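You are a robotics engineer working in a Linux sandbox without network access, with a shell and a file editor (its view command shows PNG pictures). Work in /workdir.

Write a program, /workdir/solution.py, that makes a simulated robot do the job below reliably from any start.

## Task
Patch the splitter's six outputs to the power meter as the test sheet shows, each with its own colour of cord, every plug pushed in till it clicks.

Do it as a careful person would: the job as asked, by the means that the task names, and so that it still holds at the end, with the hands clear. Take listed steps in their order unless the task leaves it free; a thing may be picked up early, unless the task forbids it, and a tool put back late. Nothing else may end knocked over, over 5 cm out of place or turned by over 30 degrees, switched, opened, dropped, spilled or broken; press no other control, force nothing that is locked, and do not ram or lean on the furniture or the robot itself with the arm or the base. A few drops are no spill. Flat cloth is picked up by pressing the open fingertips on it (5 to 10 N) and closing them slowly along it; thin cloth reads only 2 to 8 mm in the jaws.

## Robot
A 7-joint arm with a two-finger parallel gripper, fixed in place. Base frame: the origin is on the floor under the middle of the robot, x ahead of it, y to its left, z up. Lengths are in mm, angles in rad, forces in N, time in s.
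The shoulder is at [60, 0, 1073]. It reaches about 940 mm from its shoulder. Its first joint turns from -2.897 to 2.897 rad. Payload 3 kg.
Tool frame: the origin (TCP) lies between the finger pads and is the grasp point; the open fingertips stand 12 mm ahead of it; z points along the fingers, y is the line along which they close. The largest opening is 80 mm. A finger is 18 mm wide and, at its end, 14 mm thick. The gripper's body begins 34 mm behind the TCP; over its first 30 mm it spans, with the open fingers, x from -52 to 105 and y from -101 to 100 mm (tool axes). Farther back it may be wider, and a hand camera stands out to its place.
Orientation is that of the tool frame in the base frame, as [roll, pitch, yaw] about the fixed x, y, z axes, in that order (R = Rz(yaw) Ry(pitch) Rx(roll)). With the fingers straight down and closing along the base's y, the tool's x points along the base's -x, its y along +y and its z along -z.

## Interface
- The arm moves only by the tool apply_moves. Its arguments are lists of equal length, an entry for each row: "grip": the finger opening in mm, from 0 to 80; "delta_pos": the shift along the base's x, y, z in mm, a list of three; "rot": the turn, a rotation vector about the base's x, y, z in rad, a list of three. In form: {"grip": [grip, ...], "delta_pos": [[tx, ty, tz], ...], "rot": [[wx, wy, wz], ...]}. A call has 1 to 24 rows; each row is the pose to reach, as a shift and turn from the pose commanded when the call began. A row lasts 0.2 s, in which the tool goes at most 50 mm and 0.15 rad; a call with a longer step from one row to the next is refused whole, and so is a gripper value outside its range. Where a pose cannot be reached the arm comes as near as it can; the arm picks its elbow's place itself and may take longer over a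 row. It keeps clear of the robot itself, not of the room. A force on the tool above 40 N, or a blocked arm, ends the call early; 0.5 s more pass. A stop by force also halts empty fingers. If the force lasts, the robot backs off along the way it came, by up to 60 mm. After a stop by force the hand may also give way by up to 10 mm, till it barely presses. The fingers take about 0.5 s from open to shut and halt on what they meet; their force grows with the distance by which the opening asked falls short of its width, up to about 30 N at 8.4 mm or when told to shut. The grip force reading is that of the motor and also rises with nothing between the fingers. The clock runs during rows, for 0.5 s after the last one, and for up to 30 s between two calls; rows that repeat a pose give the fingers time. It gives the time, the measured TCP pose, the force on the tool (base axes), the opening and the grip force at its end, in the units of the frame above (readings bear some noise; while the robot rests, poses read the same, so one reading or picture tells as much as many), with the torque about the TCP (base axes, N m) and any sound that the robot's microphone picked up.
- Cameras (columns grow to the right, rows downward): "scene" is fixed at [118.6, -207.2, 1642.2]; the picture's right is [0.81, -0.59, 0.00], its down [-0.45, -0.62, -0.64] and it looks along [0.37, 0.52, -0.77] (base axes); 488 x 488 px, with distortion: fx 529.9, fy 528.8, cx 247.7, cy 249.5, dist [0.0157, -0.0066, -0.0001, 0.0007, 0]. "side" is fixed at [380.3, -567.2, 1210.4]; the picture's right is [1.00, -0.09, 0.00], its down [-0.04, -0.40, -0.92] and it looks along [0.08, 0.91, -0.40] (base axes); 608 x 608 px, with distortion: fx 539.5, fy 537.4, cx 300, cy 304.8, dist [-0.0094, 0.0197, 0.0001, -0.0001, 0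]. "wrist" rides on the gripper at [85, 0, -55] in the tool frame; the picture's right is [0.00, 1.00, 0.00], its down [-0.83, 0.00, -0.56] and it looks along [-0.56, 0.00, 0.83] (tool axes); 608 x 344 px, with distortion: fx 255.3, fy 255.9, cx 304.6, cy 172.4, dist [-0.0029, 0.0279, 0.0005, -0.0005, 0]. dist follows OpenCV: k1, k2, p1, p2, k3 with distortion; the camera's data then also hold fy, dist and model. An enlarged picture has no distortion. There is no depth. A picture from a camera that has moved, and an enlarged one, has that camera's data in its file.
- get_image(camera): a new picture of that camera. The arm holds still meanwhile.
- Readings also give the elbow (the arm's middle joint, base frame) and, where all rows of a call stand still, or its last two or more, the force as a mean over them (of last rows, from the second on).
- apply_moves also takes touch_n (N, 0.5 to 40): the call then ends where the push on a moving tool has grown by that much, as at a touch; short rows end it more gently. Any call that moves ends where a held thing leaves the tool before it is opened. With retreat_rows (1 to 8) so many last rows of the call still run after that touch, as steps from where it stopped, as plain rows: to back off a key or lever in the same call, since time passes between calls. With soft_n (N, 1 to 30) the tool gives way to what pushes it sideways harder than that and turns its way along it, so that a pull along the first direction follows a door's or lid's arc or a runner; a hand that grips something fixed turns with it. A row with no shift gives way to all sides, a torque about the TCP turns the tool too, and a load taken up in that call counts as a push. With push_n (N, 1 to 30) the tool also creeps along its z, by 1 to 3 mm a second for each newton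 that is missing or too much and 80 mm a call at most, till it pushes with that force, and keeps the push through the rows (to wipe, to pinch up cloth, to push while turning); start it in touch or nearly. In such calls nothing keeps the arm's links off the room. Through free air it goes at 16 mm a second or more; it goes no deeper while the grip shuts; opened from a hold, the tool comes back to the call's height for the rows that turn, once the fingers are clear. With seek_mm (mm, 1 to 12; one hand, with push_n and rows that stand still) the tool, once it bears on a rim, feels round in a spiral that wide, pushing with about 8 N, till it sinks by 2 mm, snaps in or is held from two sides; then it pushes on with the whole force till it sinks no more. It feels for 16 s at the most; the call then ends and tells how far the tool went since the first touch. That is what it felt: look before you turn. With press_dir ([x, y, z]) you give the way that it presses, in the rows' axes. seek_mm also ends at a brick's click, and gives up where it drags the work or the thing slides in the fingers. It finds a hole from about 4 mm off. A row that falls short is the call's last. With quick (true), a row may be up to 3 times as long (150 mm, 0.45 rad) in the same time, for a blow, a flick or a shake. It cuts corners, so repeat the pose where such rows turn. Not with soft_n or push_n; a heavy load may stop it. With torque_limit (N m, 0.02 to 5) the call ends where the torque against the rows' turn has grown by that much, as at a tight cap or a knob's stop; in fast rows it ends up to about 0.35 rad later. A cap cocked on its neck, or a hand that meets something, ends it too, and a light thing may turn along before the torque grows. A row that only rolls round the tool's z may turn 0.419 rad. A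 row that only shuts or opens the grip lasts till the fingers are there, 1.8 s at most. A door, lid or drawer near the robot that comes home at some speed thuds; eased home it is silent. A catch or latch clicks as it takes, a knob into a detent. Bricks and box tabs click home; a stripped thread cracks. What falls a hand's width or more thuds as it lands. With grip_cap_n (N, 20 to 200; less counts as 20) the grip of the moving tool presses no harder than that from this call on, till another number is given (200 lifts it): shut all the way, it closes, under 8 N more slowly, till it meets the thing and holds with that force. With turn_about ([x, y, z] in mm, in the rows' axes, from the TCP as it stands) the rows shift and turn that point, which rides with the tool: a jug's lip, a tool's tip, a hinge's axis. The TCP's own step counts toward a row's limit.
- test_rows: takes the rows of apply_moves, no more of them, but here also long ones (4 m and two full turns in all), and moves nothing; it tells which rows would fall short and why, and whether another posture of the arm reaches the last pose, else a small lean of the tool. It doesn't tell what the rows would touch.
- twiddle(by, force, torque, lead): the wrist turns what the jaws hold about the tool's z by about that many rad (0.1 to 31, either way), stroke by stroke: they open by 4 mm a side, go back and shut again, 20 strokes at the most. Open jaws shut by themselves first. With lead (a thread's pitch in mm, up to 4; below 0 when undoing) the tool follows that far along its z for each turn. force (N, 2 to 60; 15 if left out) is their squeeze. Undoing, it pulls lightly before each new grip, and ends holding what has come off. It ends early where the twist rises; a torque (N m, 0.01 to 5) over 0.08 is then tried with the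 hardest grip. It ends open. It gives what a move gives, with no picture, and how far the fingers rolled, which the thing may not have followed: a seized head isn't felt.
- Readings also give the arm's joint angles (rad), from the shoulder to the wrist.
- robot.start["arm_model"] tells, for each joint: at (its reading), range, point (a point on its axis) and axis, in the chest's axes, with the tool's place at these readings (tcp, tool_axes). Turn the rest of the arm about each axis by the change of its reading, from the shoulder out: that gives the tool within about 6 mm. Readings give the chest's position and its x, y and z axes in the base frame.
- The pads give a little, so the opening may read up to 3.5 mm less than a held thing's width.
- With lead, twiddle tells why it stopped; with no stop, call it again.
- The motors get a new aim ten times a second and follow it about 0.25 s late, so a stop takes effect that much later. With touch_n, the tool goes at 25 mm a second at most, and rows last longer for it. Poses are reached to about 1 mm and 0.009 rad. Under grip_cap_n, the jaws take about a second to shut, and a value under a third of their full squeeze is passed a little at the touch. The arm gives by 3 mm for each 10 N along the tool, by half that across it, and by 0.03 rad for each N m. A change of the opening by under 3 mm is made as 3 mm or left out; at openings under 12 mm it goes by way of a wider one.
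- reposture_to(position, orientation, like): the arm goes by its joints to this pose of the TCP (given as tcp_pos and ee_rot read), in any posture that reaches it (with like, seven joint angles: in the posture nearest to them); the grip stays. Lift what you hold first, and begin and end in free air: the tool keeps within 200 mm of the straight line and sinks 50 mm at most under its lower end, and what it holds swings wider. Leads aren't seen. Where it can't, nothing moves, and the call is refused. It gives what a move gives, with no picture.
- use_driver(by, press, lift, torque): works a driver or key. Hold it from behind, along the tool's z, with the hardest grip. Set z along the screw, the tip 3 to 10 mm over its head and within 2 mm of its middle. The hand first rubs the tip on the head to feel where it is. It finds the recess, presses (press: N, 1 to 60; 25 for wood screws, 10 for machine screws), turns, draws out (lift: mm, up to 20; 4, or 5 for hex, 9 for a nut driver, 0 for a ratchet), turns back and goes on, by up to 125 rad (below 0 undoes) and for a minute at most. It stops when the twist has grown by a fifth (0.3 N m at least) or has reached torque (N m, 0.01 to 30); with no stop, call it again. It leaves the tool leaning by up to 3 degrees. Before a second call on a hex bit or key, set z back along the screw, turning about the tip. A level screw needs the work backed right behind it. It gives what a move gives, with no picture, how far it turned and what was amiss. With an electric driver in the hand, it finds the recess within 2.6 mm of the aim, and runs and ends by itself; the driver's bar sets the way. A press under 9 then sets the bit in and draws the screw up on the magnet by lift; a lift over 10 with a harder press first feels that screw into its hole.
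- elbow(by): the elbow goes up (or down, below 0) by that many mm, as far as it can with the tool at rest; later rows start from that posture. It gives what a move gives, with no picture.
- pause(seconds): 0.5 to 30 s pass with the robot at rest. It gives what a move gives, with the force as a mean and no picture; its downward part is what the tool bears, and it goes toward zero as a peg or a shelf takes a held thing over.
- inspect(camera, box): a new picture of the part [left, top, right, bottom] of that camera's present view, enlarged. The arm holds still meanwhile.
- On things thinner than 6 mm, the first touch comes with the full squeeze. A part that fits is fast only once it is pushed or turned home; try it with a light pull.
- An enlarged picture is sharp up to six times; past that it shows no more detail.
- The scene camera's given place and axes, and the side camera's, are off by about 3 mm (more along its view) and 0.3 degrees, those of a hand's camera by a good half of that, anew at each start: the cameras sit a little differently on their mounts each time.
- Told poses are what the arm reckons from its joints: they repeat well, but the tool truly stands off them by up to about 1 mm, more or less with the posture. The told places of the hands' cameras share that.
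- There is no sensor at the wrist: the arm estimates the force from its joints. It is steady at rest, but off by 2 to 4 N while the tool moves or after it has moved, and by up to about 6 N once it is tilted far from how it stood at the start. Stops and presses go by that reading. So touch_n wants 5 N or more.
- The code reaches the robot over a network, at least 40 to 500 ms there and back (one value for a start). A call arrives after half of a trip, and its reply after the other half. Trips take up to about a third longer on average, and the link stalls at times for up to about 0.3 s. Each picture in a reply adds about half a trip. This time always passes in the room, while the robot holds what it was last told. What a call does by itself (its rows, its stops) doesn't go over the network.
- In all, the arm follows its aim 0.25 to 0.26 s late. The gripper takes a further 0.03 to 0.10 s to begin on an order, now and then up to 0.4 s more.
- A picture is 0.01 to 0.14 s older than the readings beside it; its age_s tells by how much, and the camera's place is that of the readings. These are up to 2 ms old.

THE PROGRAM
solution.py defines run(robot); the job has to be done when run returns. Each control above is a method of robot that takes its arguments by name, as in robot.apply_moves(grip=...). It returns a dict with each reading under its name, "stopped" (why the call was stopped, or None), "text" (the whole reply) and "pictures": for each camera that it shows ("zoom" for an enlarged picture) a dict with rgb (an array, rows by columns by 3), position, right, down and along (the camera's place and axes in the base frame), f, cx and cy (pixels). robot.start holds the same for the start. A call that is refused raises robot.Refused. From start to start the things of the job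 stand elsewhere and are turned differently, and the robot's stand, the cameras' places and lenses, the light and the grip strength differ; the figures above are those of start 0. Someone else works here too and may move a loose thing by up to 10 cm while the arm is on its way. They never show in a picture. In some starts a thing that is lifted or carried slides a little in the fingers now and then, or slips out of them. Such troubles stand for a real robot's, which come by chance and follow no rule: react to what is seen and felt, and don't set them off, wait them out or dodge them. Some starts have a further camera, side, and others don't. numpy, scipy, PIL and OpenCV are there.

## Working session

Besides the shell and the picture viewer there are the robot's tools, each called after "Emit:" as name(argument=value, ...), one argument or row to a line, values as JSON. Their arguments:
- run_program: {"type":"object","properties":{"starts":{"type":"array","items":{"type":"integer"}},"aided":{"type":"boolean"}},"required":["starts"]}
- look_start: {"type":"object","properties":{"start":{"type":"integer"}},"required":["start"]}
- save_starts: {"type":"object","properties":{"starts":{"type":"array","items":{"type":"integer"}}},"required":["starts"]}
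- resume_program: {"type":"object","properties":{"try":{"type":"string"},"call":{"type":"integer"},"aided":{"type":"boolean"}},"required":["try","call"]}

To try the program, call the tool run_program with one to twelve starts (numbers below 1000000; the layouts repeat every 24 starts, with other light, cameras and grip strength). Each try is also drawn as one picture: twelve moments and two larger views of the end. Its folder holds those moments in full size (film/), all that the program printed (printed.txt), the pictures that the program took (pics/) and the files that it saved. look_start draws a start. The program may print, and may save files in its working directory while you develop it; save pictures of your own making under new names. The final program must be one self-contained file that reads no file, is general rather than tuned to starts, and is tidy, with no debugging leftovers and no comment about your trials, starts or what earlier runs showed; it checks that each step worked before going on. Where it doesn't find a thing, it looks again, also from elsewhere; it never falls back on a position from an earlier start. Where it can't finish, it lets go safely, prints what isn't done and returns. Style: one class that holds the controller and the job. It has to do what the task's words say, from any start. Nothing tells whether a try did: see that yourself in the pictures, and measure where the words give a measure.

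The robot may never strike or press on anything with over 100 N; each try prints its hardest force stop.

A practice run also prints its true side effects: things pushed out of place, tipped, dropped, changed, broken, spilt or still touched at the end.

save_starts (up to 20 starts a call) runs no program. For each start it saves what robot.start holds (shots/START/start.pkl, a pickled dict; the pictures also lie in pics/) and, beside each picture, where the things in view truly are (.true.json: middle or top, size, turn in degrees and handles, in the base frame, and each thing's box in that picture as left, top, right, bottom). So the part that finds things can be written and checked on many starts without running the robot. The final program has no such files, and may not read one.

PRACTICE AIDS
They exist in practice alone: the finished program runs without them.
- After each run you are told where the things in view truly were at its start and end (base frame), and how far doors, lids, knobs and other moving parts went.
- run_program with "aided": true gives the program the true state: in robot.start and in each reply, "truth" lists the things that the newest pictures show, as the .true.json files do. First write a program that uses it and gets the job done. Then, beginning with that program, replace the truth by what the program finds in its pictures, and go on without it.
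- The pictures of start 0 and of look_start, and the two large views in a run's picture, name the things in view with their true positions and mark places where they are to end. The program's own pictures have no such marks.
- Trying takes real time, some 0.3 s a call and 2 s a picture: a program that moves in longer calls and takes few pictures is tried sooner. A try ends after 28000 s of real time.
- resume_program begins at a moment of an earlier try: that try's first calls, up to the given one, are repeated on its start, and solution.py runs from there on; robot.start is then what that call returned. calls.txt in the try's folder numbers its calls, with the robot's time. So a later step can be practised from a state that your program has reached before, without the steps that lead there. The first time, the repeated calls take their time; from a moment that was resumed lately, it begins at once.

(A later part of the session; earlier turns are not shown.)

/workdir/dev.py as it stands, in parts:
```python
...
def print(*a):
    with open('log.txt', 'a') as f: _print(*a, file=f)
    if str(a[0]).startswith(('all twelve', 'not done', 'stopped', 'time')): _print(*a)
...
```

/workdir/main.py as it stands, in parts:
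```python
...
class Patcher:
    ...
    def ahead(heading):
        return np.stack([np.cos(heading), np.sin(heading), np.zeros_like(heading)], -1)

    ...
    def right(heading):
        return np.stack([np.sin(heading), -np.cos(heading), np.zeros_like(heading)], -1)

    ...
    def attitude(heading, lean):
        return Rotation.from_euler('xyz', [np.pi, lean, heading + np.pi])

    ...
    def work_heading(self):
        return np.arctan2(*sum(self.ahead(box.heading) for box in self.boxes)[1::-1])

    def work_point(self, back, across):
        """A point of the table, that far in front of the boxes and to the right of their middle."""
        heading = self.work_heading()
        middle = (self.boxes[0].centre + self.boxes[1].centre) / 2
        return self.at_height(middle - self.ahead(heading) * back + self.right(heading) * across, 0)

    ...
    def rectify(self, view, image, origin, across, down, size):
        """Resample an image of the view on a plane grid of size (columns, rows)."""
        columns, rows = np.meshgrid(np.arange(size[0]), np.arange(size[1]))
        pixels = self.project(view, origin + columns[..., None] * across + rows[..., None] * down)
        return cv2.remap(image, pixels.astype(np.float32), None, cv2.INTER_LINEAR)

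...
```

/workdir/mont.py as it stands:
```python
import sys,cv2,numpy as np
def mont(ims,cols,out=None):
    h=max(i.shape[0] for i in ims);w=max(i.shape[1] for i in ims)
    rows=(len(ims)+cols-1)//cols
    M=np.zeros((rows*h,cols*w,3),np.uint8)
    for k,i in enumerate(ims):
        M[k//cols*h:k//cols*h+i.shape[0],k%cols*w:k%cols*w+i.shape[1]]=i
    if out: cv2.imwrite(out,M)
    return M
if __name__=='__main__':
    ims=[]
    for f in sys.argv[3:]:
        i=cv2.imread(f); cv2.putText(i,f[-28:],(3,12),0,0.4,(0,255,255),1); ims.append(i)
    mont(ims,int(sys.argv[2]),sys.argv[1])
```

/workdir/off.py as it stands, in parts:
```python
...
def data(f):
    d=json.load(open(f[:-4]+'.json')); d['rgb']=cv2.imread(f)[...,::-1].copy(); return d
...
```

```bash
cd /workdir && cat > lg.sh <<'E'
#!/bin/bash
# lg.sh RUN START [from] [to]
grep -v "press \|refit\|seated [a-z]* [01]\|snap\|changed by as much" runs/$1_start$2/log.txt | sed 's/ None stopped in row [0-9]*://; s/np.float64//g; s/direct True/D/; s/direct False/-/; s/crossed False//; s/crossed True/X/; s/cord 330//; s/table 7[0-9.]*//; s/the \([a-z]*\) plug at \(.*\) clicked in/OK \1 \2/; s/handle //; s/tries /t/' | cut -c1-${W:-150} | sed -n "${3:-1},${4:-999}p" | awk '/^[0-9]+ /{printf "\n%s",$0;next}{gsub(/^ +/,"");printf " |%s",$0}END{print ""}'
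E
chmod +x lg.sh; ./lg.sh 032 49; ./lg.sh 032 55
```

```text
 |box [549.6 461.8 783.5] 0.1 21.6 |box [542.2 164.3 783.1] 5.1 20.4 |pads [ 65.9  29.6 212.6] mount [-0.83  2.82  2.69] | |sheet: 1 blue C, 2 orange A, 3 green E, 4 brown B, 5 red F, 6 yellow D |proud 19.4 ((-114.0), (9.0)) |@ 25 the force on the tool passed its limit at 40 N (the  [1.0, -1.0, 1.0] |remeasured [549.2 171.2 781. ] 2.4 19.9 moved 7.9 |proud 7.4 None |survey 51 missing 0 [('green', 488, 609, 77, 0.98), ('blue', 472, 743, 92, 0.97), ('red', 539, 674, 81, 0.96), ('brown', 494, -14, -79, 0.96), ('orang
57 blue 1 [501.9 148.4] -87 0.98 t0 -   |relay d 60.0 cost 78 at [500. 208.] -25 skew 60 lean 27 to [395. 346.] -74 |height 1.3 width 0.8
89 red 1 [453.   89.3] -98 0.99 t0 -   |relay d 60.0 cost 78 at [462. 148.] -38 skew 60 lean 27 to [412.  61.] -59 |height 0.9 width 1.8
114 green 0 [488.3 611.5] 80 0.99 t0 -   |relay d 25.0 cost 75 at [484. 586.] 300 skew -140 lean 27 to [411. 573.] 226 |relay d 265.0 cost 108 at [425. 357.] 82 skew 0 lean 27 to [269. 354.] 82 |height 0.2 width 2.0
160 red 0 [518.2 581.5] 75 0.98 t0 -   |relay d 95.0 cost 69 at [496. 490.] 31 skew -40 lean 27 to [267. 485.] 31 |height -0.1 width 0.0
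196 red 1 [441.1  30.8] -75 0.98 t1 -   |relay d -3.0 cost 0 at [442.  28.] -75 skew 0 lean 27 to [412.   8.] -74 |height 3.9 width 8.0
224 brown 1 [506.8 -40.9] -53 0.98 t0 -  cord 215 |relay d -3.0 cost 30 at [509. -43.] 127 skew -180 lean 27 to [479. -63.] 136 |height 3.8 width 8.0 |not there blue [417. 301. 743.]
259 blue 1 [339.5 255.5] -40 0.98 t1 D X  |relay d -3.0 cost 70 at [342. 254.] -40 skew 0 lean 27 to [382. 303.] -44 |height 3.6 width 8.2 |survey 343 missing 1 [('yellow', 268, 572, 98, 0.98), ('red', 362, 506, 25, 0.95), ('blue', 377, 300, -29, 0.97), ('orange', 345, 485, 79, 0.88), ('gr
347 blue 1 [377.3 300.4] -29 0.99 t2 -   |relay d 20.0 cost 33 at [361. 310.] -29 skew 0 lean 27 to [360. 350.] -29 |height 0.2 width 4.8
374 blue 1 [377.4 331.9] -14 0.98 t3 D   |@ 385 the force on the tool passed its limit at 40 N (the  [1.0, -1.0, 0.0] |pick deep 0.1 8.0  |insert 1 lateral -0.3 z -0.3 |OK blue channel C |survey 424 missing 0 [('red', 410, 9, -74, 0.97), ('yellow', 322, -14, -100, 0.96), ('brown', 480, -62, -59, 0.95), ('orange', 360, -108, -90, 0.95), 
428 brown 0 [357.9 177.9] 114 0.78 t0 D  cord 290 |pick deep 0.7 2.2  |not there yellow [292. 357. 744.] |not there brown [342. 207. 744.] |survey 466 missing 0 [('yellow', 267, 573, 98, 0.98), ('green', 446, 536, 49, 0.97), ('red', 371, 517, 26, 0.97), ('yellow', 321, -14, -100, 0.97), (' |not there brown [344. 202. 744.] |survey 523 missing 0 [('yellow', 268, 574, 98, 0.99), ('red', 373, 517, 29, 0.98), ('orange', 345, 484, 79, 0.88), ('green', 132, 290, -3, 0.79), ('br |not there green [132. 290. 744.] |survey 532 missing 0 [('yellow', 266, 574, 99, 0.97), ('red', 371, 515, 30, 0.97), ('blue', 467, 708, 75, 0.96), ('green', 446, 535, 47, 0.95), ('oran |not there brown [334. 440. 744.] |survey 543 missing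 0 [('yellow', 267, 573, 99, 0.98), ('green', 445, 536, 49, 0.97), ('red', 371, 517, 26, 0.97), ('yellow', 321, -14, -101, 0.97), (' |not there brown [343. 203. 744.] |survey 557 missing 0 [('yellow', 268, 573, 99, 0.98), ('yellow', 322, -13, -101, 0.97), ('red', 372, 517, 25, 0.97), ('green', 446, 535, 49, 0.97), ('
561 brown 1 [364.4 157.1] 116 0.79 t1 -   |relay d -3.0 cost 30 at [363. 160.] 296 skew -180 lean 27 to [424. 130.] 271 |height 3.7 width 1.8 |not there yellow [292. 356. 744.]
600 brown 0 [343.7 448.6] 74 0.94 t1 -   |relay d -3.0 cost 100 at [345. 452.] 74 skew 0 lean 27 to [314. 532.] 76 |height 3.9 width 8.2 |not there brown [338. 328. 744.] |survey 641 missing 0 [('red', 420, 64, -90, 0.97), ('yellow', 322, -13, -101, 0.96), ('green', 433, 15, -87, 0.95), ('brown', 478, -33, -72, 0.95), ('
645 brown 1 [478.6 -34.1] -73 0.97 t2 -   |relay d -3.0 cost 14 at [479. -37.] -73 skew 0 lean 8 to [439. -37.] -74 |height 3.9 width 8.0
675 green 0 [448.2 537.8] 46 0.98 t1 D   |pick high 4.2 7.8  |insert 1 lateral -0.2 z -0.3 |OK green output 3
711 red 1 [420.4  63.2] -90 0.98 t2 D   |pick high 3.7 8.5  |insert 1 lateral -0.4 z -0.1 |OK red channel F |not there brown [315. 529. 744.] |survey 753 missing 0 [('yellow', 267, 573, 99, 0.98), ('red', 321, 585, 75, 0.96), ('blue', 464, 688, 79, 0.96), ('orange', 301, 565, 103, 0.94), ('br |not there brown [318. 529. 744.] |survey 759 missing 0 [('yellow', 268, 573, 99, 0.97), ('red', 321, 585, 76, 0.97), ('orange', 302, 564, 102, 0.96), ('blue', 464, 688, 80, 0.95), ('br |not there brown [317. 528. 744.] |survey 765 missing 0 [('yellow', 267, 573, 99, 0.98), ('red', 321, 585, 75, 0.97), ('blue', 464, 688, 79, 0.96), ('orange', 302, 565, 102, 0.95), ('br |not there brown [317. 529. 744.] |survey 772 missing 0 [('yellow',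 267, 573, 99, 0.98), ('red', 321, 585, 75, 0.97), ('blue', 464, 688, 79, 0.95), ('orange', 301, 564, 102, 0.94), ('br |not there brown [318. 528. 744.] |survey 778 missing 0 [('yellow', 267, 573, 99, 0.97), ('red', 321, 585, 76, 0.97), ('blue', 464, 688, 79, 0.96), ('orange', 302, 565, 102, 0.96), ('br |not there brown [317. 529. 744.] |survey 784 missing 0 [('yellow', 267, 574, 98, 0.97), ('red', 321, 585, 75, 0.97), ('blue', 464, 688, 79, 0.95), ('orange', 302, 565, 102, 0.95), ('br |not there brown [317. 529. 744.] |survey 790 missing 0 [('yellow', 267, 573, 98, 0.97), ('red', 321, 585, 75, 0.97), ('blue', 464, 688, 79, 0.96), ('orange', 301, 565, 102, 0.95), ('br |not there brown [318. 529. 744.] |survey 796 missing 0 [('yellow', 267, 574, 99, 0.97), ('red', 321, 585, 75, 0.97), ('blue', 464, 688, 79, 0.96), ('orange', 302, 565, 101, 0.94), ('br |not there brown [318. 529. 744.] |survey 802 missing 0 [('yellow', 267, 573, 99, 0.97), ('red', 322, 585, 74, 0.97), ('orange', 302, 564, 102, 0.96), ('blue', 464, 688, 79, 0.96), ('br |not there brown [317. 528. 744.] |survey 808 missing 0 [('yellow', 267, 573, 98, 0.97), ('red', 321, 585, 76, 0.96), ('blue', 464, 688, 79, 0.96), ('orange', 302, 565, 101, 0.94), ('br |not there brown [318. 529. 744.] |survey 814 missing 0 [('yellow', 267, 573, 99, 0.97), ('red', 321, 585, 75, 0.97), ('blue', 464, 688, 79, 0.96), ('orange', 302, 565, 102, 0.95), ('br |not there brown [317. 529. 744.] |survey 821 missing 0 [('yellow', 267, 573, 99, 0.97), ('red', 320, 586, 76, 0.97), ('orange', 301, 565, 102, 0.96), ('blue', 463, 688, 80, 0.96), ('br |not there brown [317. 529. 744.] |survey 827 missing 0 [('yellow', 267, 573, 99, 0.98), ('red', 321, 585, 76, 0.96), ('blue', 464, 688, 79, 0.96), ('orange', 302, 564, 102, 0.95), ('br |not there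 brown [318. 529. 744.] |survey 833 missing 0 [('yellow', 267, 573, 99, 0.97), ('red', 321, 585, 76, 0.96), ('blue', 464, 688, 79, 0.96), ('orange', 302, 564, 102, 0.95), ('br |not there brown [317. 529. 744.] |survey 840 missing 0 [('yellow', 267, 574, 99, 0.98), ('red', 321, 585, 75, 0.97), ('blue', 464, 688, 79, 0.96), ('orange', 301, 565, 102, 0.94), ('br |not there brown [318. 529. 744.] |survey 846 missing 0 [('yellow', 267, 573, 99, 0.97), ('red', 321, 585, 75, 0.97), ('blue', 464, 688, 79, 0.96), ('orange', 302, 565, 102, 0.95), ('br |not there brown [317. 529. 744.] |survey 851 missing 0 [('yellow', 267, 573, 99, 0.97), ('red', 322, 585, 74, 0.97), ('blue', 464, 688, 79, 0.96), ('orange', 302, 564, 101, 0.95), ('br |not there brown [317. 528. 744.] |survey 857 missing 0 [('yellow', 267, 573, 99, 0.97), ('red', 321, 585, 76, 0.96), ('blue', 464, 688, 79, 0.96), ('orange', 302, 565, 102, 0.95), ('br |not there brown [318. 529. 744.] |survey 863 missing 0 [('yellow', 267, 573, 99, 0.97), ('red', 321, 585, 75, 0.97), ('blue', 464, 688, 79, 0.96), ('orange', 302, 565, 101, 0.95), ('br |not there brown [318. 529. 744.] |survey 869 missing 0 [('yellow', 267, 573, 98, 0.97), ('red', 321, 585, 76, 0.97), ('blue', 464, 688, 79, 0.96), ('orange', 302, 565, 102, 0.95), ('br |not there brown [317. 529. 744.] |survey 874 missing 0 [('yellow', 267, 574, 99, 0.97), ('red', 321, 585, 74, 0.96), ('blue', 464, 688, 79, 0.96), ('orange', 301, 565, 102, 0.95), ('br |not there brown [318. 529. 744.] |survey 881 missing 0 [('yellow', 267, 573, 99, 0.97), ('red', 321, 585, 75, 0.97), ('blue', 464, 688, 79, 0.96), ('orange', 302, 565, 101, 0.95), ('br |not there brown [317. 529. 744.] |survey 886 missing 0 [('yellow', 267, 573, 99, 0.98), ('red', 321, 585, 76, 0.96), ('blue', 464, 688,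 79, 0.96), ('orange', 302, 565, 102, 0.94), ('br |not there brown [318. 528. 744.] |survey 892 missing 0 [('yellow', 267, 573, 99, 0.97), ('red', 321, 585, 75, 0.97), ('blue', 464, 688, 79, 0.96), ('orange', 302, 565, 101, 0.95), ('br |not there brown [318. 529. 744.] |survey 898 missing 0 [('yellow', 267, 574, 99, 0.98), ('red', 321, 585, 75, 0.97), ('blue', 464, 689, 78, 0.96), ('orange', 302, 565, 102, 0.94), ('br |not there brown [317. 529. 744.] |survey 904 missing 0 [('yellow', 267, 573, 99, 0.98), ('red', 322, 585, 74, 0.96), ('blue', 464, 689, 79, 0.95), ('orange', 302, 564, 102, 0.95), ('br |not there brown [318. 529. 744.] |survey 911 missing 0 [('yellow', 267, 573, 99, 0.97), ('red', 321, 585, 75, 0.97), ('blue', 464, 688, 79, 0.96), ('orange', 302, 565, 101, 0.96), ('br |not there brown [317. 529. 744.] |survey 917 missing 0 [('yellow', 267, 573, 99, 0.97), ('red', 321, 585, 74, 0.96), ('blue', 464, 689, 79, 0.96), ('orange', 302, 565, 101, 0.94), ('br |not there brown [318. 529. 744.] |survey 923 missing 0 [('yellow', 267, 573, 99, 0.97), ('red', 321, 585, 75, 0.97), ('blue', 464, 688, 79, 0.96), ('orange', 301, 565, 102, 0.95), ('br |not there brown [317. 529. 744.] |survey 929 missing 0 [('yellow', 267, 573, 98, 0.97), ('red', 321, 585, 75, 0.97), ('blue', 464, 688, 79, 0.96), ('orange', 302, 565, 102, 0.96), ('br |not there brown [317. 528. 744.] |survey 935 missing 0 [('yellow', 267, 573, 99, 0.97), ('red', 321, 585, 76, 0.96), ('blue', 464, 688, 79, 0.96), ('orange', 301, 565, 102, 0.96), ('br |not there brown [317. 528. 744.] |survey 941 missing 0 [('yellow', 267, 573, 99, 0.98), ('red', 321, 585, 76, 0.97), ('blue', 464, 688, 79, 0.96), ('orange', 302, 564, 102, 0.96), ('br |not there brown [317. 529. 744.] |survey 947 missing 0 [('yellow', 267, 573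, 99, 0.98), ('red', 321, 585, 75, 0.96), ('blue', 464, 688, 79, 0.96), ('orange', 301, 565, 103, 0.94), ('br |not there brown [317. 528. 744.] |survey 953 missing 0 [('yellow', 267, 573, 99, 0.97), ('blue', 464, 688, 79, 0.96), ('red', 321, 585, 76, 0.96), ('orange', 302, 565, 102, 0.94), ('br |not there brown [317. 528. 744.] |survey 959 missing 0 [('yellow', 267, 573, 99, 0.98), ('red', 321, 585, 75, 0.97), ('blue', 464, 688, 79, 0.95), ('orange', 302, 565, 101, 0.95), ('br |not there brown [317. 529. 744.] |survey 965 missing 0 [('yellow', 267, 573, 99, 0.97), ('red', 321, 585, 75, 0.97), ('blue', 464, 688, 79, 0.96), ('orange', 302, 565, 101, 0.94), ('br |not there brown [318. 528. 744.] |survey 971 missing 0 [('yellow', 267, 573, 99, 0.97), ('red', 321, 585, 75, 0.97), ('blue', 464, 688, 79, 0.96), ('orange', 302, 565, 102, 0.96), ('br |not there brown [317. 529. 744.] |survey 977 missing 0 [('yellow', 267, 573, 99, 0.97), ('red', 321, 585, 76, 0.97), ('blue', 464, 688, 79, 0.96), ('orange', 301, 565, 102, 0.96), ('br |not there brown [317. 529. 744.] |survey 983 missing 0 [('yellow', 267, 573, 99, 0.98), ('red', 321, 585, 75, 0.97), ('blue', 463, 689, 80, 0.95), ('orange', 301, 564, 102, 0.94), ('br |not there brown [317. 528. 744.] |survey 988 missing 0 [('yellow', 267, 573, 100, 0.97), ('red', 321, 585, 76, 0.97), ('blue', 464, 688, 79, 0.96), ('orange', 301, 565, 102, 0.95), ('b |not there brown [318. 529. 744.] |survey 994 missing 0 [('yellow', 267, 573, 99, 0.97), ('red', 321, 585, 76, 0.96), ('blue', 464, 688, 79, 0.96), ('orange', 302, 565, 102, 0.96), ('br |not there brown [317. 529. 744.] |survey 1000 missing 0 [('yellow', 267, 573, 99, 0.97), ('red', 320, 586, 76, 0.96), ('blue', 464, 688, 79, 0.96), ('orange', 301, 565, 102, 0.94), ('b |not there brown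 [318. 529. 744.] |survey 1006 missing 0 [('yellow', 267, 573, 99, 0.97), ('red', 321, 585, 74, 0.97), ('blue', 463, 688, 80, 0.95), ('orange', 301, 565, 103, 0.95), ('b |not there brown [317. 529. 744.] |survey 1012 missing 0 [('yellow', 267, 573, 99, 0.97), ('red', 321, 585, 76, 0.97), ('blue', 464, 688, 79, 0.96), ('orange', 301, 564, 102, 0.95), ('b |not there brown [317. 529. 744.] |survey 1018 missing 0 [('yellow', 267, 573, 99, 0.98), ('red', 321, 585, 75, 0.97), ('orange', 302, 565, 101, 0.96), ('blue', 463, 688, 80, 0.96), ('b |not there brown [317. 529. 744.] |survey 1025 missing 0 [('yellow', 267, 573, 99, 0.97), ('red', 322, 585, 74, 0.97), ('blue', 464, 688, 79, 0.96), ('orange', 302, 565, 102, 0.96), ('b |not there brown [318. 529. 744.] |survey 1032 missing 0 [('yellow', 267, 574, 99, 0.98), ('red', 321, 585, 76, 0.97), ('blue', 464, 688, 79, 0.96), ('orange', 302, 565, 102, 0.95), ('b |not there brown [317. 529. 744.] |survey 1038 missing 0 [('yellow', 267, 573, 99, 0.98), ('red', 321, 585, 74, 0.97), ('orange', 302, 565, 101, 0.96), ('blue', 463, 689, 80, 0.95), ('b |not there brown [317. 529. 744.] |survey 1045 missing 0 [('yellow', 267, 573, 99, 0.98), ('red', 321, 585, 75, 0.97), ('blue', 464, 688, 79, 0.95), ('orange', 301, 565, 102, 0.94), ('b |not there brown [318. 529. 744.] |survey 1051 missing 0 [('yellow', 267, 574, 99, 0.98), ('red', 320, 585, 75, 0.97), ('blue', 463, 688, 80, 0.96), ('orange', 301, 565, 103, 0.95), ('b |not there brown [317. 529. 744.] |survey 1057 missing 0 [('yellow', 267, 573, 99, 0.97), ('red', 321, 585, 75, 0.96), ('blue', 464, 688, 79, 0.96), ('orange', 302, 565, 102, 0.95), ('b |not there brown [318. 529. 744.] |survey 1063 missing 0 [('yellow', 267, 574, 99, 0.98), ('red', 321, 585, 75, 0.97), ('orange', 302, 565, 101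, 0.96), ('blue', 464, 688, 79, 0.95), ('b |not there brown [317. 529. 744.] |survey 1069 missing 0 [('yellow', 267, 573, 99, 0.98), ('red', 322, 585, 74, 0.97), ('blue', 464, 688, 79, 0.96), ('orange', 302, 564, 102, 0.94), ('b |not there brown [318. 528. 744.] |survey 1075 missing 0 [('yellow', 267, 573, 99, 0.97), ('red', 322, 585, 74, 0.96), ('blue', 464, 689, 79, 0.96), ('orange', 302, 565, 101, 0.95), ('b |not there brown [317. 529. 744.] |survey 1081 missing 0 [('yellow', 267, 573, 99, 0.97), ('red', 321, 585, 75, 0.97), ('orange', 301, 565, 102, 0.95), ('blue', 464, 688, 79, 0.95), ('b |not there brown [317. 529. 744.] |survey 1087 missing 0 [('yellow', 267, 573, 99, 0.97), ('red', 322, 585, 74, 0.96), ('blue', 464, 688, 79, 0.96), ('orange', 302, 565, 102, 0.95), ('b |not there brown [318. 529. 744.] |survey 1093 missing 0 [('yellow', 267, 573, 98, 0.97), ('red', 321, 585, 75, 0.97), ('blue', 464, 688, 79, 0.96), ('orange', 302, 565, 101, 0.94), ('b |not there brown [318. 529. 744.] |survey 1099 missing 0 [('yellow', 267, 573, 99, 0.97), ('red', 321, 585, 75, 0.97), ('blue', 464, 688, 79, 0.95), ('orange', 302, 565, 102, 0.94), ('b |not there brown [318. 529. 744.] |survey 1104 missing 0 [('yellow', 267, 573, 98, 0.97), ('red', 321, 585, 74, 0.97), ('blue', 464, 688, 78, 0.95), ('orange', 301, 564, 103, 0.94), ('b |not there brown [318. 528. 744.] |survey 1110 missing 0 [('yellow', 267, 573, 99, 0.98), ('red', 321, 585, 75, 0.97), ('blue', 464, 688, 79, 0.96), ('orange', 302, 565, 102, 0.95), ('b |not there brown [318. 529. 744.] |survey 1116 missing 0 [('yellow', 267, 573, 99, 0.98), ('blue', 464, 688, 79, 0.96), ('red', 322, 585, 74, 0.96), ('orange', 302, 564, 101, 0.94), ('b |not there brown [318. 528. 744.] |survey 1122 missing 0 [('yellow', 267, 573, 98, 0.98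), ('red', 321, 585, 75, 0.97), ('blue', 464, 688, 79, 0.95), ('orange', 301, 565, 102, 0.95), ('b |not there brown [316. 528. 744.] |survey 1128 missing 0 [('yellow', 267, 573, 99, 0.97), ('red', 321, 585, 75, 0.97), ('blue', 464, 688, 79, 0.96), ('orange', 302, 565, 101, 0.95), ('b |not there brown [318. 529. 744.] |survey 1134 missing 0 [('red', 321, 585, 75, 0.97), ('yellow', 267, 573, 98, 0.97), ('blue', 464, 688, 79, 0.95), ('orange', 301, 565, 102, 0.94), ('b |not there brown [318. 529. 744.] |survey 1140 missing 0 [('yellow', 268, 573, 98, 0.97), ('red', 321, 586, 76, 0.97), ('orange', 302, 565, 102, 0.95), ('blue', 464, 688, 79, 0.95), ('b |not there brown [318. 528. 744.] |not done: the blue plug at output 1, the orange plug at output 2, the orange plug at channel A, the green plug at channel E, the brown plug at output  |time 1143
 |box [681.6 378.5 783.1] -8.5 22.7 |box [689.7  79.4 783.3] -3.1 23.9 |pads [ 72.3  70.9 250.7] mount [ 1.07 -1.07  1.89] | |sheet: 1 blue C, 2 orange A, 3 green E, 4 brown B, 5 red F, 6 yellow D |proud 36.8 ((114.0), (25.0)) |@ 26 the force on the tool passed its limit at 40 N (the [-0.0, 2.0, 1.0] |remeasured [687.1 372.4 781.4] -5.4 22.3 moved 6.3 |proud 23.1 ((114.0), (13.0)) |@ 40 the force on the tool passed its limit at 40 N (the [-0.0, -1.0, -0.0] |remeasured [693.5 367.  781.2] -2.3 22.6 moved 13.1 |proud 10.1 None |survey 55 missing 0 [('red', 580, -79, -88, 0.97), ('blue', 652, 46, -93, 0.97), ('brown', 560, -156, -89, 0.97), ('orange', 457, -231, -89, 0.96), ('
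60 blue 1 [650.7  44.1] -94 0.99 t0 -   |rake d 110.0 at [663. 153.] stroke 165 |height 0.7
88 green 1 [588.6  15.2] -45 0.98 t0 D   |pick deep 0.7 7.7  |insert 1 lateral 0.1 z 0.0 |OK green channel E
129 yellow 0 [614.1 498.2] 74 0.98 t0 -   |rake d 50.0 at [616. 450.] stroke 59 |height 2.0
149 green 0 [683.4 527.4] 66 0.98 t0 -   |relay d 80.0 cost 64 at [651. 455.] 24 skew -40 lean 27 to [534. 374.] 42 |height 0.3 width 0.5
179 blue 0 [648.8 605.5] 57 0.99 t0 -   |relay d 20.0 cost 44 at [639. 589.] 17 skew -40 lean 27 to [588. 559.] 57 |height 2.4 width 0.0
207 blue 1 [567.7  70.8] -45 0.99 t1 D   |pick deep 0.6 7.7  |insert 1 lateral -0.4 z -0.3 |OK blue channel C
250 yellow 0 [521.5  18.4] 96 0.78 t1 - X cord 105 |relay d -3.0 cost 100 at [521.  21.] 276 skew -180 lean 27 to [492. -39.] 267 |height 3.9 width 0.0
286 green 0 [601.3 432.7] 65 0.99 t1 -   |relay d 20.0 cost 27 at [593. 415.] 65 skew 0 lean 27 to [576. 379.] 42 |height 0.0 width 4.3
318 blue 0 [655.4 599.7] 56 0.99 t1 -   |relay d 20.0 cost 44 at [645. 583.] 16 skew -40 lean 27 to [585. 563.] 57 |height 1.5 width 0.0
343 green 0 [591.5 394. ] 41 0.99 t2 D   |pick deep 0.0 7.7  |insert 1 lateral -0.1 z 0.2 |OK green output 3
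386 yellow 1 [535.8 343.8] -103 0.8 t0 -  cord 135 |relay d -3.0 cost 30 at [535. 341.] 77 skew -180 lean 27 to [476. 421.] 102 |height 3.9 width 0.0
417 blue 0 [666.3 594. ] 45 0.99 t2 -   |relay d 20.0 cost 46 at [653. 580.] 5 skew -40 lean 27 to [592. 550.] 42 |height 1.2 width 0.0
442 orange 0 [449.6 362.2] 84 0.98 t0 D   |pick deep -0.2 7.7  |insert 1 lateral -0.1 z -0.1 |OK orange output 2 |survey 487 missing 0 [('red', 570, 507, 69, 0.98), ('yellow', 564, 459, 73, 0.97), ('brown', 531, 435, 74, 0.95), ('yellow', 535, 353, -103, 0.83), ('
491 yellow 0 [565.  460.1] 73 0.97 t2 - X  |relay d 70.0 cost 136 at [546. 394.] 74 skew 0 lean 27 to [484. 413.] 72 |height 2.2 width 0.0
524 yellow 1 [530.8 346.9] -105 0.82 t1 - X cord 135 |relay d -3.0 cost 100 at [530. 344.] 75 skew -180 lean 27 to [471. 384.] 102 |height 4.5 width 0.0
556 yellow 0 [564.8 457. ] 71 0.99 t3 -   |relay d 70.0 cost 138 at [542. 392.] 71 skew 0 lean 27 to [483. 410.] 72 |height 2.7 width 0.0
584 blue 0 [669.  587.4] 52 0.99 t3 -   |rake d 55.0 at [659. 543.] stroke 79 |height -0.1
607 brown 0 [535.4 433.3] 76 0.97 t0 -  cord 285 |relay d -3.0 cost 100 at [536. 436.] 76 skew 0 lean 27 to [506. 416.] 72 |height 3.1 width 7.7
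638 yellow 0 [558.5 458.1] 69 0.98 t4 - X  |relay d 20.0 cost 127 at [552. 440.] 49 skew -20 lean 27 to [502. 449.] 72 |height 1.6 width 0.0
671 yellow 1 [504.  325.9] -99 0.77 t2 - X cord 155 |relay d -3.0 cost 100 at [503. 323.] 81 skew -180 lean 27 to [445. 393.] 102 |height 4.3 width 0.0
702 brown 0 [512.  419.6] 61 0.98 t1 D   |pick high 4.1 7.7  |insert 1 lateral -0.2 z 0.6 |OK brown output 4 |survey 749 missing 0 [('red', 562, 508, 70, 0.98), ('red', 574, -64, -68, 0.98), ('orange', 464, -76, -93, 0.95), ('yellow', 556, 441, 54, 0.92), ('bl
755 yellow 0 [501.3 101.2] 84 0.81 t5 D X cord 250 |pick high 4.5 0.0  |not there blue [577. 484. 744.]
783 orange 1 [516.8 237.7] -101 0.78 t0 - X  |relay d 95.0 cost 93 at [546. 327.] -53 skew 60 lean 27 to [417. 333.] -53 |height 0.0 width 1.7
817 orange 1 [529.3 292.7] -78 0.78 t1 D   |pick high 3.5 0.0 
843 red 1 [512.5 235. ] -78 0.79 t0 - X cord 315 |relay d 50.0 cost 127 at [503. 283.] -78 skew 0 lean 27 to [452. 284.] -78 |height -0.1 width 1.9 |survey 879 missing 0 [('yellow', 569, 480, 66, 0.98), ('red', 570, -37, -80, 0.98), ('red', 567, 534, 65, 0.97), ('yellow', 521, -96, -90, 0.97), ('or
885 red 1 [571. -38.] -80 0.99 t1 D  cord 270 |pick deep 0.1 7.7  |seek 0.7  |insert 1 lateral 0.2 z 1.6 |OK red channel F |not there red [535. 179. 744.] |survey 957 missing 0 [('blue', 610, 612, 65, 0.99), ('red', 558, 514, 69, 0.98), ('yellow', 569, 479, 65, 0.97), ('yellow', 526, 202, -88, 0.84), ('or
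962 yellow 0 [525.4 200.4] -92 0.8 t6 D X  |relay d -3.0 cost 79 at [525. 197.] -92 skew 0 lean 27 to [475. 207.] -93 |height 4.3 width 0.0
994 yellow 0 [520.9 199.4] -94 0.81 t7 D   |pick high 3.8 0.0 
1016 red 0 [558. 513.] 69 0.98 t0 -  cord 270 |relay d -3.0 cost 100 at [559. 516.] 69 skew 0 lean 27 to [509. 466.] 72 |height 4.1 width 7.7
1048 red 0 [507.2 475.3] 59 0.99 t1 D   |pick deep -0.3 7.7  |insert 1 lateral -0.3 z 0.5 |OK red output 5
1094 orange 1 [472.6 -34.6] -104 0.98 t2 D   |pick deep 0.3 7.7  |insert 1 lateral -0.2 z 0.1 |OK orange channel A
1145 yellow 1 [522.2 -98.6] -89 0.98 t3 D   |pick high 3.6 7.7  |seek 0.3  |insert 1 lateral 0.6 z 1.3 |OK yellow channel D
1201 brown 1 [ 557.  -144.7] -78 0.99 t0 D   |pick deep -0.2 7.7  |insert 1 lateral -0.1 z 0.0 |OK brown channel B
1250 blue 0 [610.6 612.2] 65 0.98 t4 -  cord 300 |relay d 35.0 cost 37 at [596. 581.] 45 skew -20 lean 27 to [572. 553.] 58 |height -0.1 width 0.0
1277 yellow 0 [569.8 480.6] 66 0.99 t8 -   |relay d 55.0 cost 43 at [549. 431.] 47 skew -20 lean 27 to [499. 423.] 43 |height -0.1 width 0.7
1308 yellow 0 [539.6 460.2] 41 0.99 t9 D   |pick deep -0.1 7.7  |insert 1 lateral 0.3 z 0.0 |OK yellow output 6
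1353 blue 0 [578.9 585.4] 77 0.98 t5 D  cord 295 |pick deep -0.0 7.7  |insert 1 lateral 0.2 z 0.0 |OK blue output 1 |remeasured [692.5 366.7 782. ] -1.8 11.6 moved 12.0 |remeasured [689.5  77.7 782.1] -2.5 14.3 moved 0.9 |all twelve plugs are seated |time 1396
```

```bash
cd /workdir && cat > lg.py <<'E'
"""lg.py RUN START [t0 t1]: compact log"""
import sys,re
L=open(f'runs/{sys.argv[1]}_start{sys.argv[2]}/log.txt').read().split('\n')
t0,t1=(int(sys.argv[3]),int(sys.argv[4])) if len(sys.argv)>3 else (0,1e9)
out=[];t=0;prev=''
for l in L:
    l=l.strip()
    if not l or re.match(r'(press|refit|seated|sheet|pads|table)',l) or 'snap' in l or 'changed by as much' in l: continue
    m=re.match(r'(\d+) handle (\w+) (\d) \[\s*(\S+)\s+(\S+)\s*\] (\S+) (\S+) tries (\d+) direct (\w+) crossed (\w+)(.*)',l)
    if m:
        t=int(m[1]); l=f"\n{t} {m[2][:3]}{m[3]} ({float(m[4]):.0f},{float(m[5]):.0f},{m[6]}) {m[7][1:]} t{m[8]}{' D' if m[9]=='True' else ''}{' X' if m[10]=='True' else ''}"
    elif l.startswith('survey'):
        m=re.match(r'survey (\d+) missing (-?\d+)',l); t=int(m[1]); l=f'S{m[2]}'
    else:
        l=re.sub(r'np.float64|table 7[\d.]*|None stopped in row \d*:|the force on the tool |lean 27 |lateral |\.0\b|\.(?=[ \]])','',l)
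        l=re.sub(r'the (\w+) plug at (.*) clicked in','OK',l); l=re.sub(r' +',' ',l).replace('[ ','[')
        l=l.replace('relay d ','R').replace(' cost ',' c').replace('height ','h').replace(' width ',' w').replace('not there','no').replace(' skew ',' sk')[:110]
    if t0<=t<=t1: out.append(l)
s=' |'.join(out); s=re.sub(r'((?: \|S\d \|no \w+ )\[[^\]]*\])(?: \|S\d \|no \w+ \[[^\]]*\]){2,}',r'\1 ...',s)
print(s)
E
python3 lg.py 032 54 | cut -c1-260 | head -48
```

```text
box [714.5 -76.7 779.5] -45.2 20 |box [537.2 -296.7 779.6] -52.7 16.6 |proud 57.9 ((38), (41)) |remeasured [723 -92 781.3] -42 19 moved 16.7 |proud 35.6 ((0), (23)) |remeasured [740.3 -107.2 781 ] -42.1 18.9 moved 39.7 |proud 12.5 None |S0 |
56 gre0 (477,-298,-136) .98 t0 |R50 c75 at [513 -265] -76 sk60 to [503 -132] -47 |h1 w0 |
84 gre0 (508,-176,-77) .99 t1 D |pick deep 0.9 7.9  |@ 128 it sank and bears again, or is held from two sides; [-1, -3, -1] |seek -2.3 |insert 1 -0.4 z 1.1 |OK |
141 red0 (758,38,30) .99 t0 |R50 c41 at [715 13] 10 sk-20 to [671 84] 43 |h0.4 w0.5 |no brown [670 90 744] |S0 |
181 yel0 (461,-116,-144) .82 t0 |R20 c121 at [477 -105] -124 sk20 to [542 -129] -122 |h2.7 w1.3 |no yellow [531 -147 744] |S0 |
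220 red1 (552,-24,-123) .82 t0 D |pick high 4.1 0.8  |no red [552 -24 744] |S0 |no red [583 21 744] |S0 |
259 yel1 (393,-170,-145) .98 t0 D |pick high 4.9 7.9  |insert 1 0 z 0.2 |OK |no yellow [515 -70 744] |S0 |
306 red1 (603,-26,64) .8 t1 X |R205 c88 at [460 -150] 20 sk0 to [378 -62] 20 |h0.3 w1.1 |no yellow [480 -272 744] |S0 |no red [579 -34 744] |S0 |no yellow [587 -56 744] |
368 red0 (697,60,52) .97 t1 D |pick high 3.8 8  |seek 1.7 |insert 1 -0 z -1.1 |OK |
415 blu1 (366,-286,-141) .99 t0 D |pick high 3.7 7.8  |seek 1.2 |insert 1 -0.4 z 2.1 |OK |
476 bro0 (674,94,43) .97 t0 D |pick deep 0.1 7.9  |insert 1 -0.2 z -0.7 |OK |
515 ora0 (637,125,43) .97 t0 D |pick deep 0.3 7.8  |insert 1 -0.2 z 0.4 |OK |
559 red1 (286,-263,-107) .98 t2 D |pick deep 0.5 7.9  |seek 0.8 |insert 0 4.6 z 2.2 |failed, arrived True None 7.9 [-0.2 -9.2 -5.2] |remeasured [535.8 -295.5 781.7] -52.9 13.8 moved 2 |no red [447 -335 744] |S1 |
687 yel0 (648,-7,-127) .78 t1 X |R50 c75 at [677 33] -60 sk60 to [664 110] -108 |h0 w0 |@ 709 pop None [-2, -2, -0] |S1 |no yellow [615 -43 744] |
775 yel0 (554,-148,66) .81 t2 |R-3 c33 at [556 -145] 246 sk-180 lean 8 to [526 -131] 117 |R45 c104 at [537 -190] 304 sk-120 to [385 -219] 207 |h-0.1 w0.4 |
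822 yel0 (411,-250,128) .8 t3 |R-3 c32 at [409 -247] 308 sk-180 to [313 -388] 222 |R155 c94 at [383 -313] -91 sk0 lean 8 to [280 -150] -91 |h0.2 w0 |no green [670 -110 744] |S0 |no green [175 -590 744] |no green [101 -766 744] |no green [253 -710 744] |S0 |
932 blu0 (644,13,45) .99 t0 |R70 c133 at [595 -35] 34 sk0 to [552 1] 27 |h-0.2 w2.3 |
962 blu0 (632,24,41) .98 t1 |R-3 c100 at [634 26] 41 sk0 to [604 46] 42 |h3.6 w7.8 |
990 yel0 (704,52,26) .98 t4 |R40 c41 at [669 35] 6 sk-20 to [628 54] 27 |h-0 w1.4 |no red [534 -59 744] |S0 |no red [398 -121 744] |S1 |
1098 blu0 (606,48,53) .98 t2 D |pick high 4.3 7.9  |insert 1 0.4 z 0.2 |OK |
1138 gre1 (893,112,68) .95 t0 |R20 c31 at [886 94] 48 sk-20 to [818 118] 43 |h-0 w0 |no green [832 132 744] |
1170 gre1 (900,112,62) .95 t1 |R30 c34 at [887 86] 45 sk-20 to [808 122] 43 |h0.1 w1 |
1200 ora1 (241,-233,-142) .97 t0 D |pick deep 0.2 7.9  |insert 1 -0.2 z -0.2 |OK |
1246 bro1 (277,-359,-134) .97 t0 D |pick deep 0.1 7.9  |insert 1 -0 z -0.1 |OK |
1290 yel0 (437,-174,75) .91 t5 D |pick high 3.8 8.2  |@ 1352 it sank and bears again, or is held from two sides; [-1, -3, -0] |seek 8.9 |insert 0 4 z 1.7 |failed, arrived True None 8.2 [-0.6 -5.3 -0.5] |remeasured [738 -111.6 781.8] -40.6 11 moved 41 |
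1381 gre1 (701,-61,42) .78 t2 |R125 c102 at [606 -124] -66 sk-20 to [469 23] -66 |h-0 w0.7 |no green [689 -65 744] |S0 |no red [408 -129 744] ... |no green [56 -740 744] |no green [225 -711 744] |S1 |no green [115 -558 744] ... |no green [56 -740 744] |no gree
```

```bash
cd /workdir && python3 lg.py 032 57 | cut -c1-260 | head -32; head -5 runs/032_start57/calls.txt | cut -c1-200
```

```text
box [343.3 668.2 784.9] 43.6 21.3 |box [545 457.8 785 ] 40.8 19.6 |proud 10.6 None |S0 |
37 red0 (279,669,133) .99 t0 |R115 c97 at [357 585] 67 sk-60 to [189 433] 67 |h1 w0 |@ 72 thud, thud None [1, -1, -1] |
72 gre1 (606,348,-46) .99 t0 |R155 c110 at [500 460] 20 sk60 to [316 293] 20 |h0.7 w0 |S0 |
115 gre0 (238,696,98) .99 t0 |R20 c65 at [242 677] 38 sk-60 to [207 647] 87 |h4.9 w0 |
138 blu1 (269,567,123) .79 t0 |R55 c38 at [299 522] 121 sk0 to [236 466] 132 |h0.5 w1.5 |S2 |no green [175 270 744] |no green [299 275 744] |
235 blu1 (216,521,98) .8 t1 D X |R50 c42 at [227 473] 114 sk0 to [179 456] 117 |h0.2 w1.3 |
263 gre0 (415,330,28) .98 t1 X |R20 c27 at [398 321] 28 sk0 to [458 230] 27 |h0.2 w5.3 |no yellow [401 351 744] |S1 |no green [176 269 744] ... |
666 blu0 (220,559,76) .97 t0 X |
671 blu0 (220,559,76) .97 t1 X |R50 c37 at [208 512] 76 sk0 to [145 482] 72 |h0.1 w2.1 |S1 |no green [176 271 744] ... |
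1092 blu0 (176,519,58) .98 t2 X |R30 c123 at [160 495] 61 sk0 to [170 454] 57 |h0.2 w3.4 |
1117 blu0 (185,477,57) .98 t3 |R60 c78 at [156 426] 115 sk40 to [186 390] 72 |h0.1 w0 |
1152 blu0 (191,450,79) .99 t4 D |pick deep 0.1 7.8  |insert 1 -0.7 z 0.1 |OK |S1 |no green [176 271 744] |
1258 ora0 (169,552,145) .89 t0 D X |R25 c28 at [189 538] 145 sk0 to [236 443] 132 |h-0 w0 |
1288 yel0 (384,367,130) .77 t0 X |R55 c70 at [419 326] 90 sk-40 to [461 356] 132 |h-0 w0 |no yellow [424 397 744] |S1 |
1377 ora0 (187,471,157) .97 t1 D |pick deep 0.1 8  |seek -0.3 |insert 1 -1 z 0.2 |OK |no green [176 270 744] |S1 |no green [176 271 744] ... |
1617 gre0 (199,571,62) .99 t2 D |pick deep 0.3 7  |failed, arrived False None 6.8 [-0.7 0.3 -1.1] |
1638 gre0 (192,558,63) .99 t3 D |R-3 c20 at [193 561] 63 sk0 to [213 531] 57 |h4.1 w6.8 |
1660 gre0 (211,528,56) .99 t4 D |pick deep -0.1 6.8  |
1676 yel1 (481,316,-52) .98 t0 |R95 c69 at [410 375] 21 sk40 to [318 291] 21 |h0.2 w1.3 |
1705 yel1 (412,311,11) .98 t1 |R-3 c100 at [415 312] 11 sk0 to [415 272] 12 |
1721 bro1 (413,331,28) .85 t0 X |R75 c81 at [346 299] -20 sk-40 to [286 307] 27 |R80 c107 at [340 297] 160 sk140 lean 8 to [281 305] 207 |h0.6 w1.7 |S1 |
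1828 bro1 (362,316,13) .97 t1 |R50 c37 at [314 306] 13 sk0 to [293 336] 12 |h-0.2 w1.7 |
1853 bro1 (338,351,22) .96 t2 |R-3 c102 at [341 352] 22 sk0 to [311 373] 27 |
1869 bro1 (338,350,23) .96 t3 |R-3 c104 at [341 351] 23 sk0 to [311 372] 27 |
1884 bro1 (337,350,25) .96 t4 |R-3 c110 at [340 351] 25 sk0 to [310 371] 27 |
1903 yel0 (279,328,13) .79 t1 D |pick deep -0.3 1.5  |
1923 yel0 (276,327,13) .79 t2 D |R-3 c3 at [279 328] 13 sk0 to [279 368] 12 |h3.4 w0.9 |
1951 yel1 (337,340,-4) .99 t2 |R50 c48 at [287 341] 3 sk0 lean 8 to [287 302] -3 |h-0 w1.7 |S1 |
2047 yel1 (337,302,1) .95 t3 |R25 c51 at [312 301] 22 sk20 lean 8 to [292 353] -3 |h0.2 w4.2 |
2076 yel1 (318,348,7) .94 t4 |R115 c109 at [207 332] 37 sk60 lean 8 to [248 369] 37 |h-5.2 w0 |
2103 yel0 (261,339,15) .79 t3 D |pick deep -0.3 2.1  |
2122 yel0 (250,334,13) .79 t4 D |R-3 c23 at [253 335] 13 sk0 to [213 455] 12 |h4.1 w0 |
1 2.2 s apply_moves
2 2.3 s get_image
3 5.5 s apply_moves
4 5.6 s get_image
5 8.3 s apply_moves
```

View /workdir/runs/032_start57/film.png

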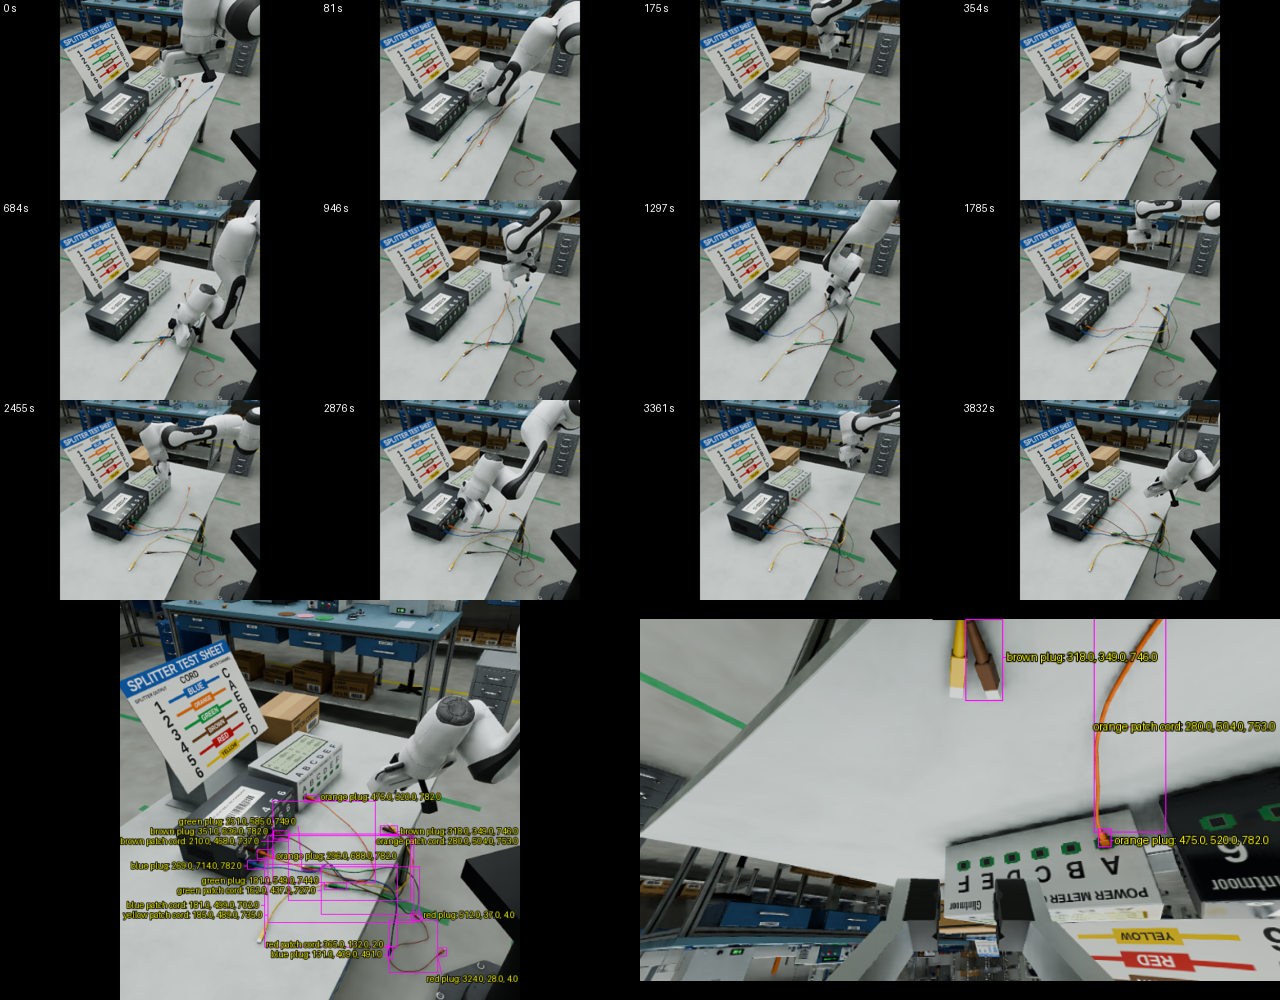

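```bash
cd /workdir && cat > rl.py <<'E'
"""load a run: Patcher with boxes, table, gains from its log"""
import re,glob,numpy as np,off,cv2
from types import SimpleNamespace as NS
good={'blue': (0, 2), 'orange': (1, 0), 'green': (2, 4), 'brown': (3, 1), 'red': (4, 5),'yellow': (5, 3)}
def nums(s): return [float(x) for x in re.findall(r'-?\d+\.?\d*',s)]
def load(run,start,t=0):
    d=f'runs/{run}_start{start}'; P=off.mk(); P.sheet=good; P.boxes=[]; P.dir=d
    P.times={int(l.split()[0]):float(l.split()[1]) for l in open(d+'/calls.txt') if l[0].isdigit()}
    P.pics=sorted(glob.glob(d+'/pics/*wrist.png'),key=lambda f:int(f.split('/')[-1].split('_')[0]))
    P.gains=off.see(P,P.pics[1]).gains
    for l in open(d+'/log.txt'):
        m=re.match(r'(?:survey )?(\d+) ',l)
        if m and int(m[1])>max(t,100): break
        n=nums(l)
        if l.startswith('box'): P.boxes.append(NS(centre=np.array(n[:3]),heading=np.radians(n[3])))
        if l.startswith('pads'):
            P.mount=np.array(n[3:6])
            for b in P.boxes: b.centre=b.centre+P.attitude(b.heading,P.FACE_LEAN).apply(P.mount)
        if l.startswith('table'): P.table=n[0]
        if l.startswith('remeasured'):
            b=min(P.boxes,key=lambda b:np.linalg.norm(b.centre-n[:3])); b.centre=np.array(n[:3]); b.heading=np.radians(n[3])
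        m=re.match(r'the (\w+) plug at (\w+) . clicked',l)
        if m and t: P.plugged.add((m[1],int(m[2]=='channel')))
    return P
def num(f): return int(f.split('/')[-1].split('_')[0])
def pic_at(P,t):
    """last wrist picture taken at or before robot time t"""
    return [f for f in P.pics if P.times.get(num(f),0)<=t+0.6][-1]
def plan(P,f,back=150,across=0,size=(1000,560),scale=1.0):
    v=off.see(P,f); h=P.work_heading(); o=P.work_point(back-size[1]/2,across-size[0]/2)+[0,0,2]
    im=P.rectify(v,v.rgb,o,P.right(h)/scale,-P.ahead(h)/scale,(int(size[0]*scale),int(size[1]*scale)))
    return np.clip(im[...,::-1]*1.1,0,255).astype(np.uint8)
E
python3 - <<'E'
import rl,cv2,numpy as np,re
from mont import mont
ims=[]
for s in (48,49,51,53,54,55,57,59):
    P=rl.load('032',s); t=int(re.search(r'survey (\d+)',open(P.dir+'/log.txt').read())[1])
    t0=[f for f in P.pics if P.times.get(rl.num(f),0)<=t+.6]
    # middle station = the one nearest the middle
    f=min(t0[-13:],key=lambda f:np.linalg.norm(np.array(rl.off.data(f)['position'])-P.work_point(170,0)-[0,0,350]))
    im=rl.plan(P,f,back=200,size=(1100,560),scale=0.6)
    for b in range(0,481,50): 
        y=int((b+80)*0.6); cv2.line(im,(0,y),(25,y),(0,0,255),1); cv2.putText(im,str(b),(26,y+4),0,0.35,(0,0,255),1); cv2.line(im,(325,y),(335,y),(0,0,255),1)
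    cv2.putText(im,str(s),(600,20),0,0.6,(0,0,255),2); ims.append(im)
mont(ims,2,'v/a.png')
E
```

```text
(no output)
```

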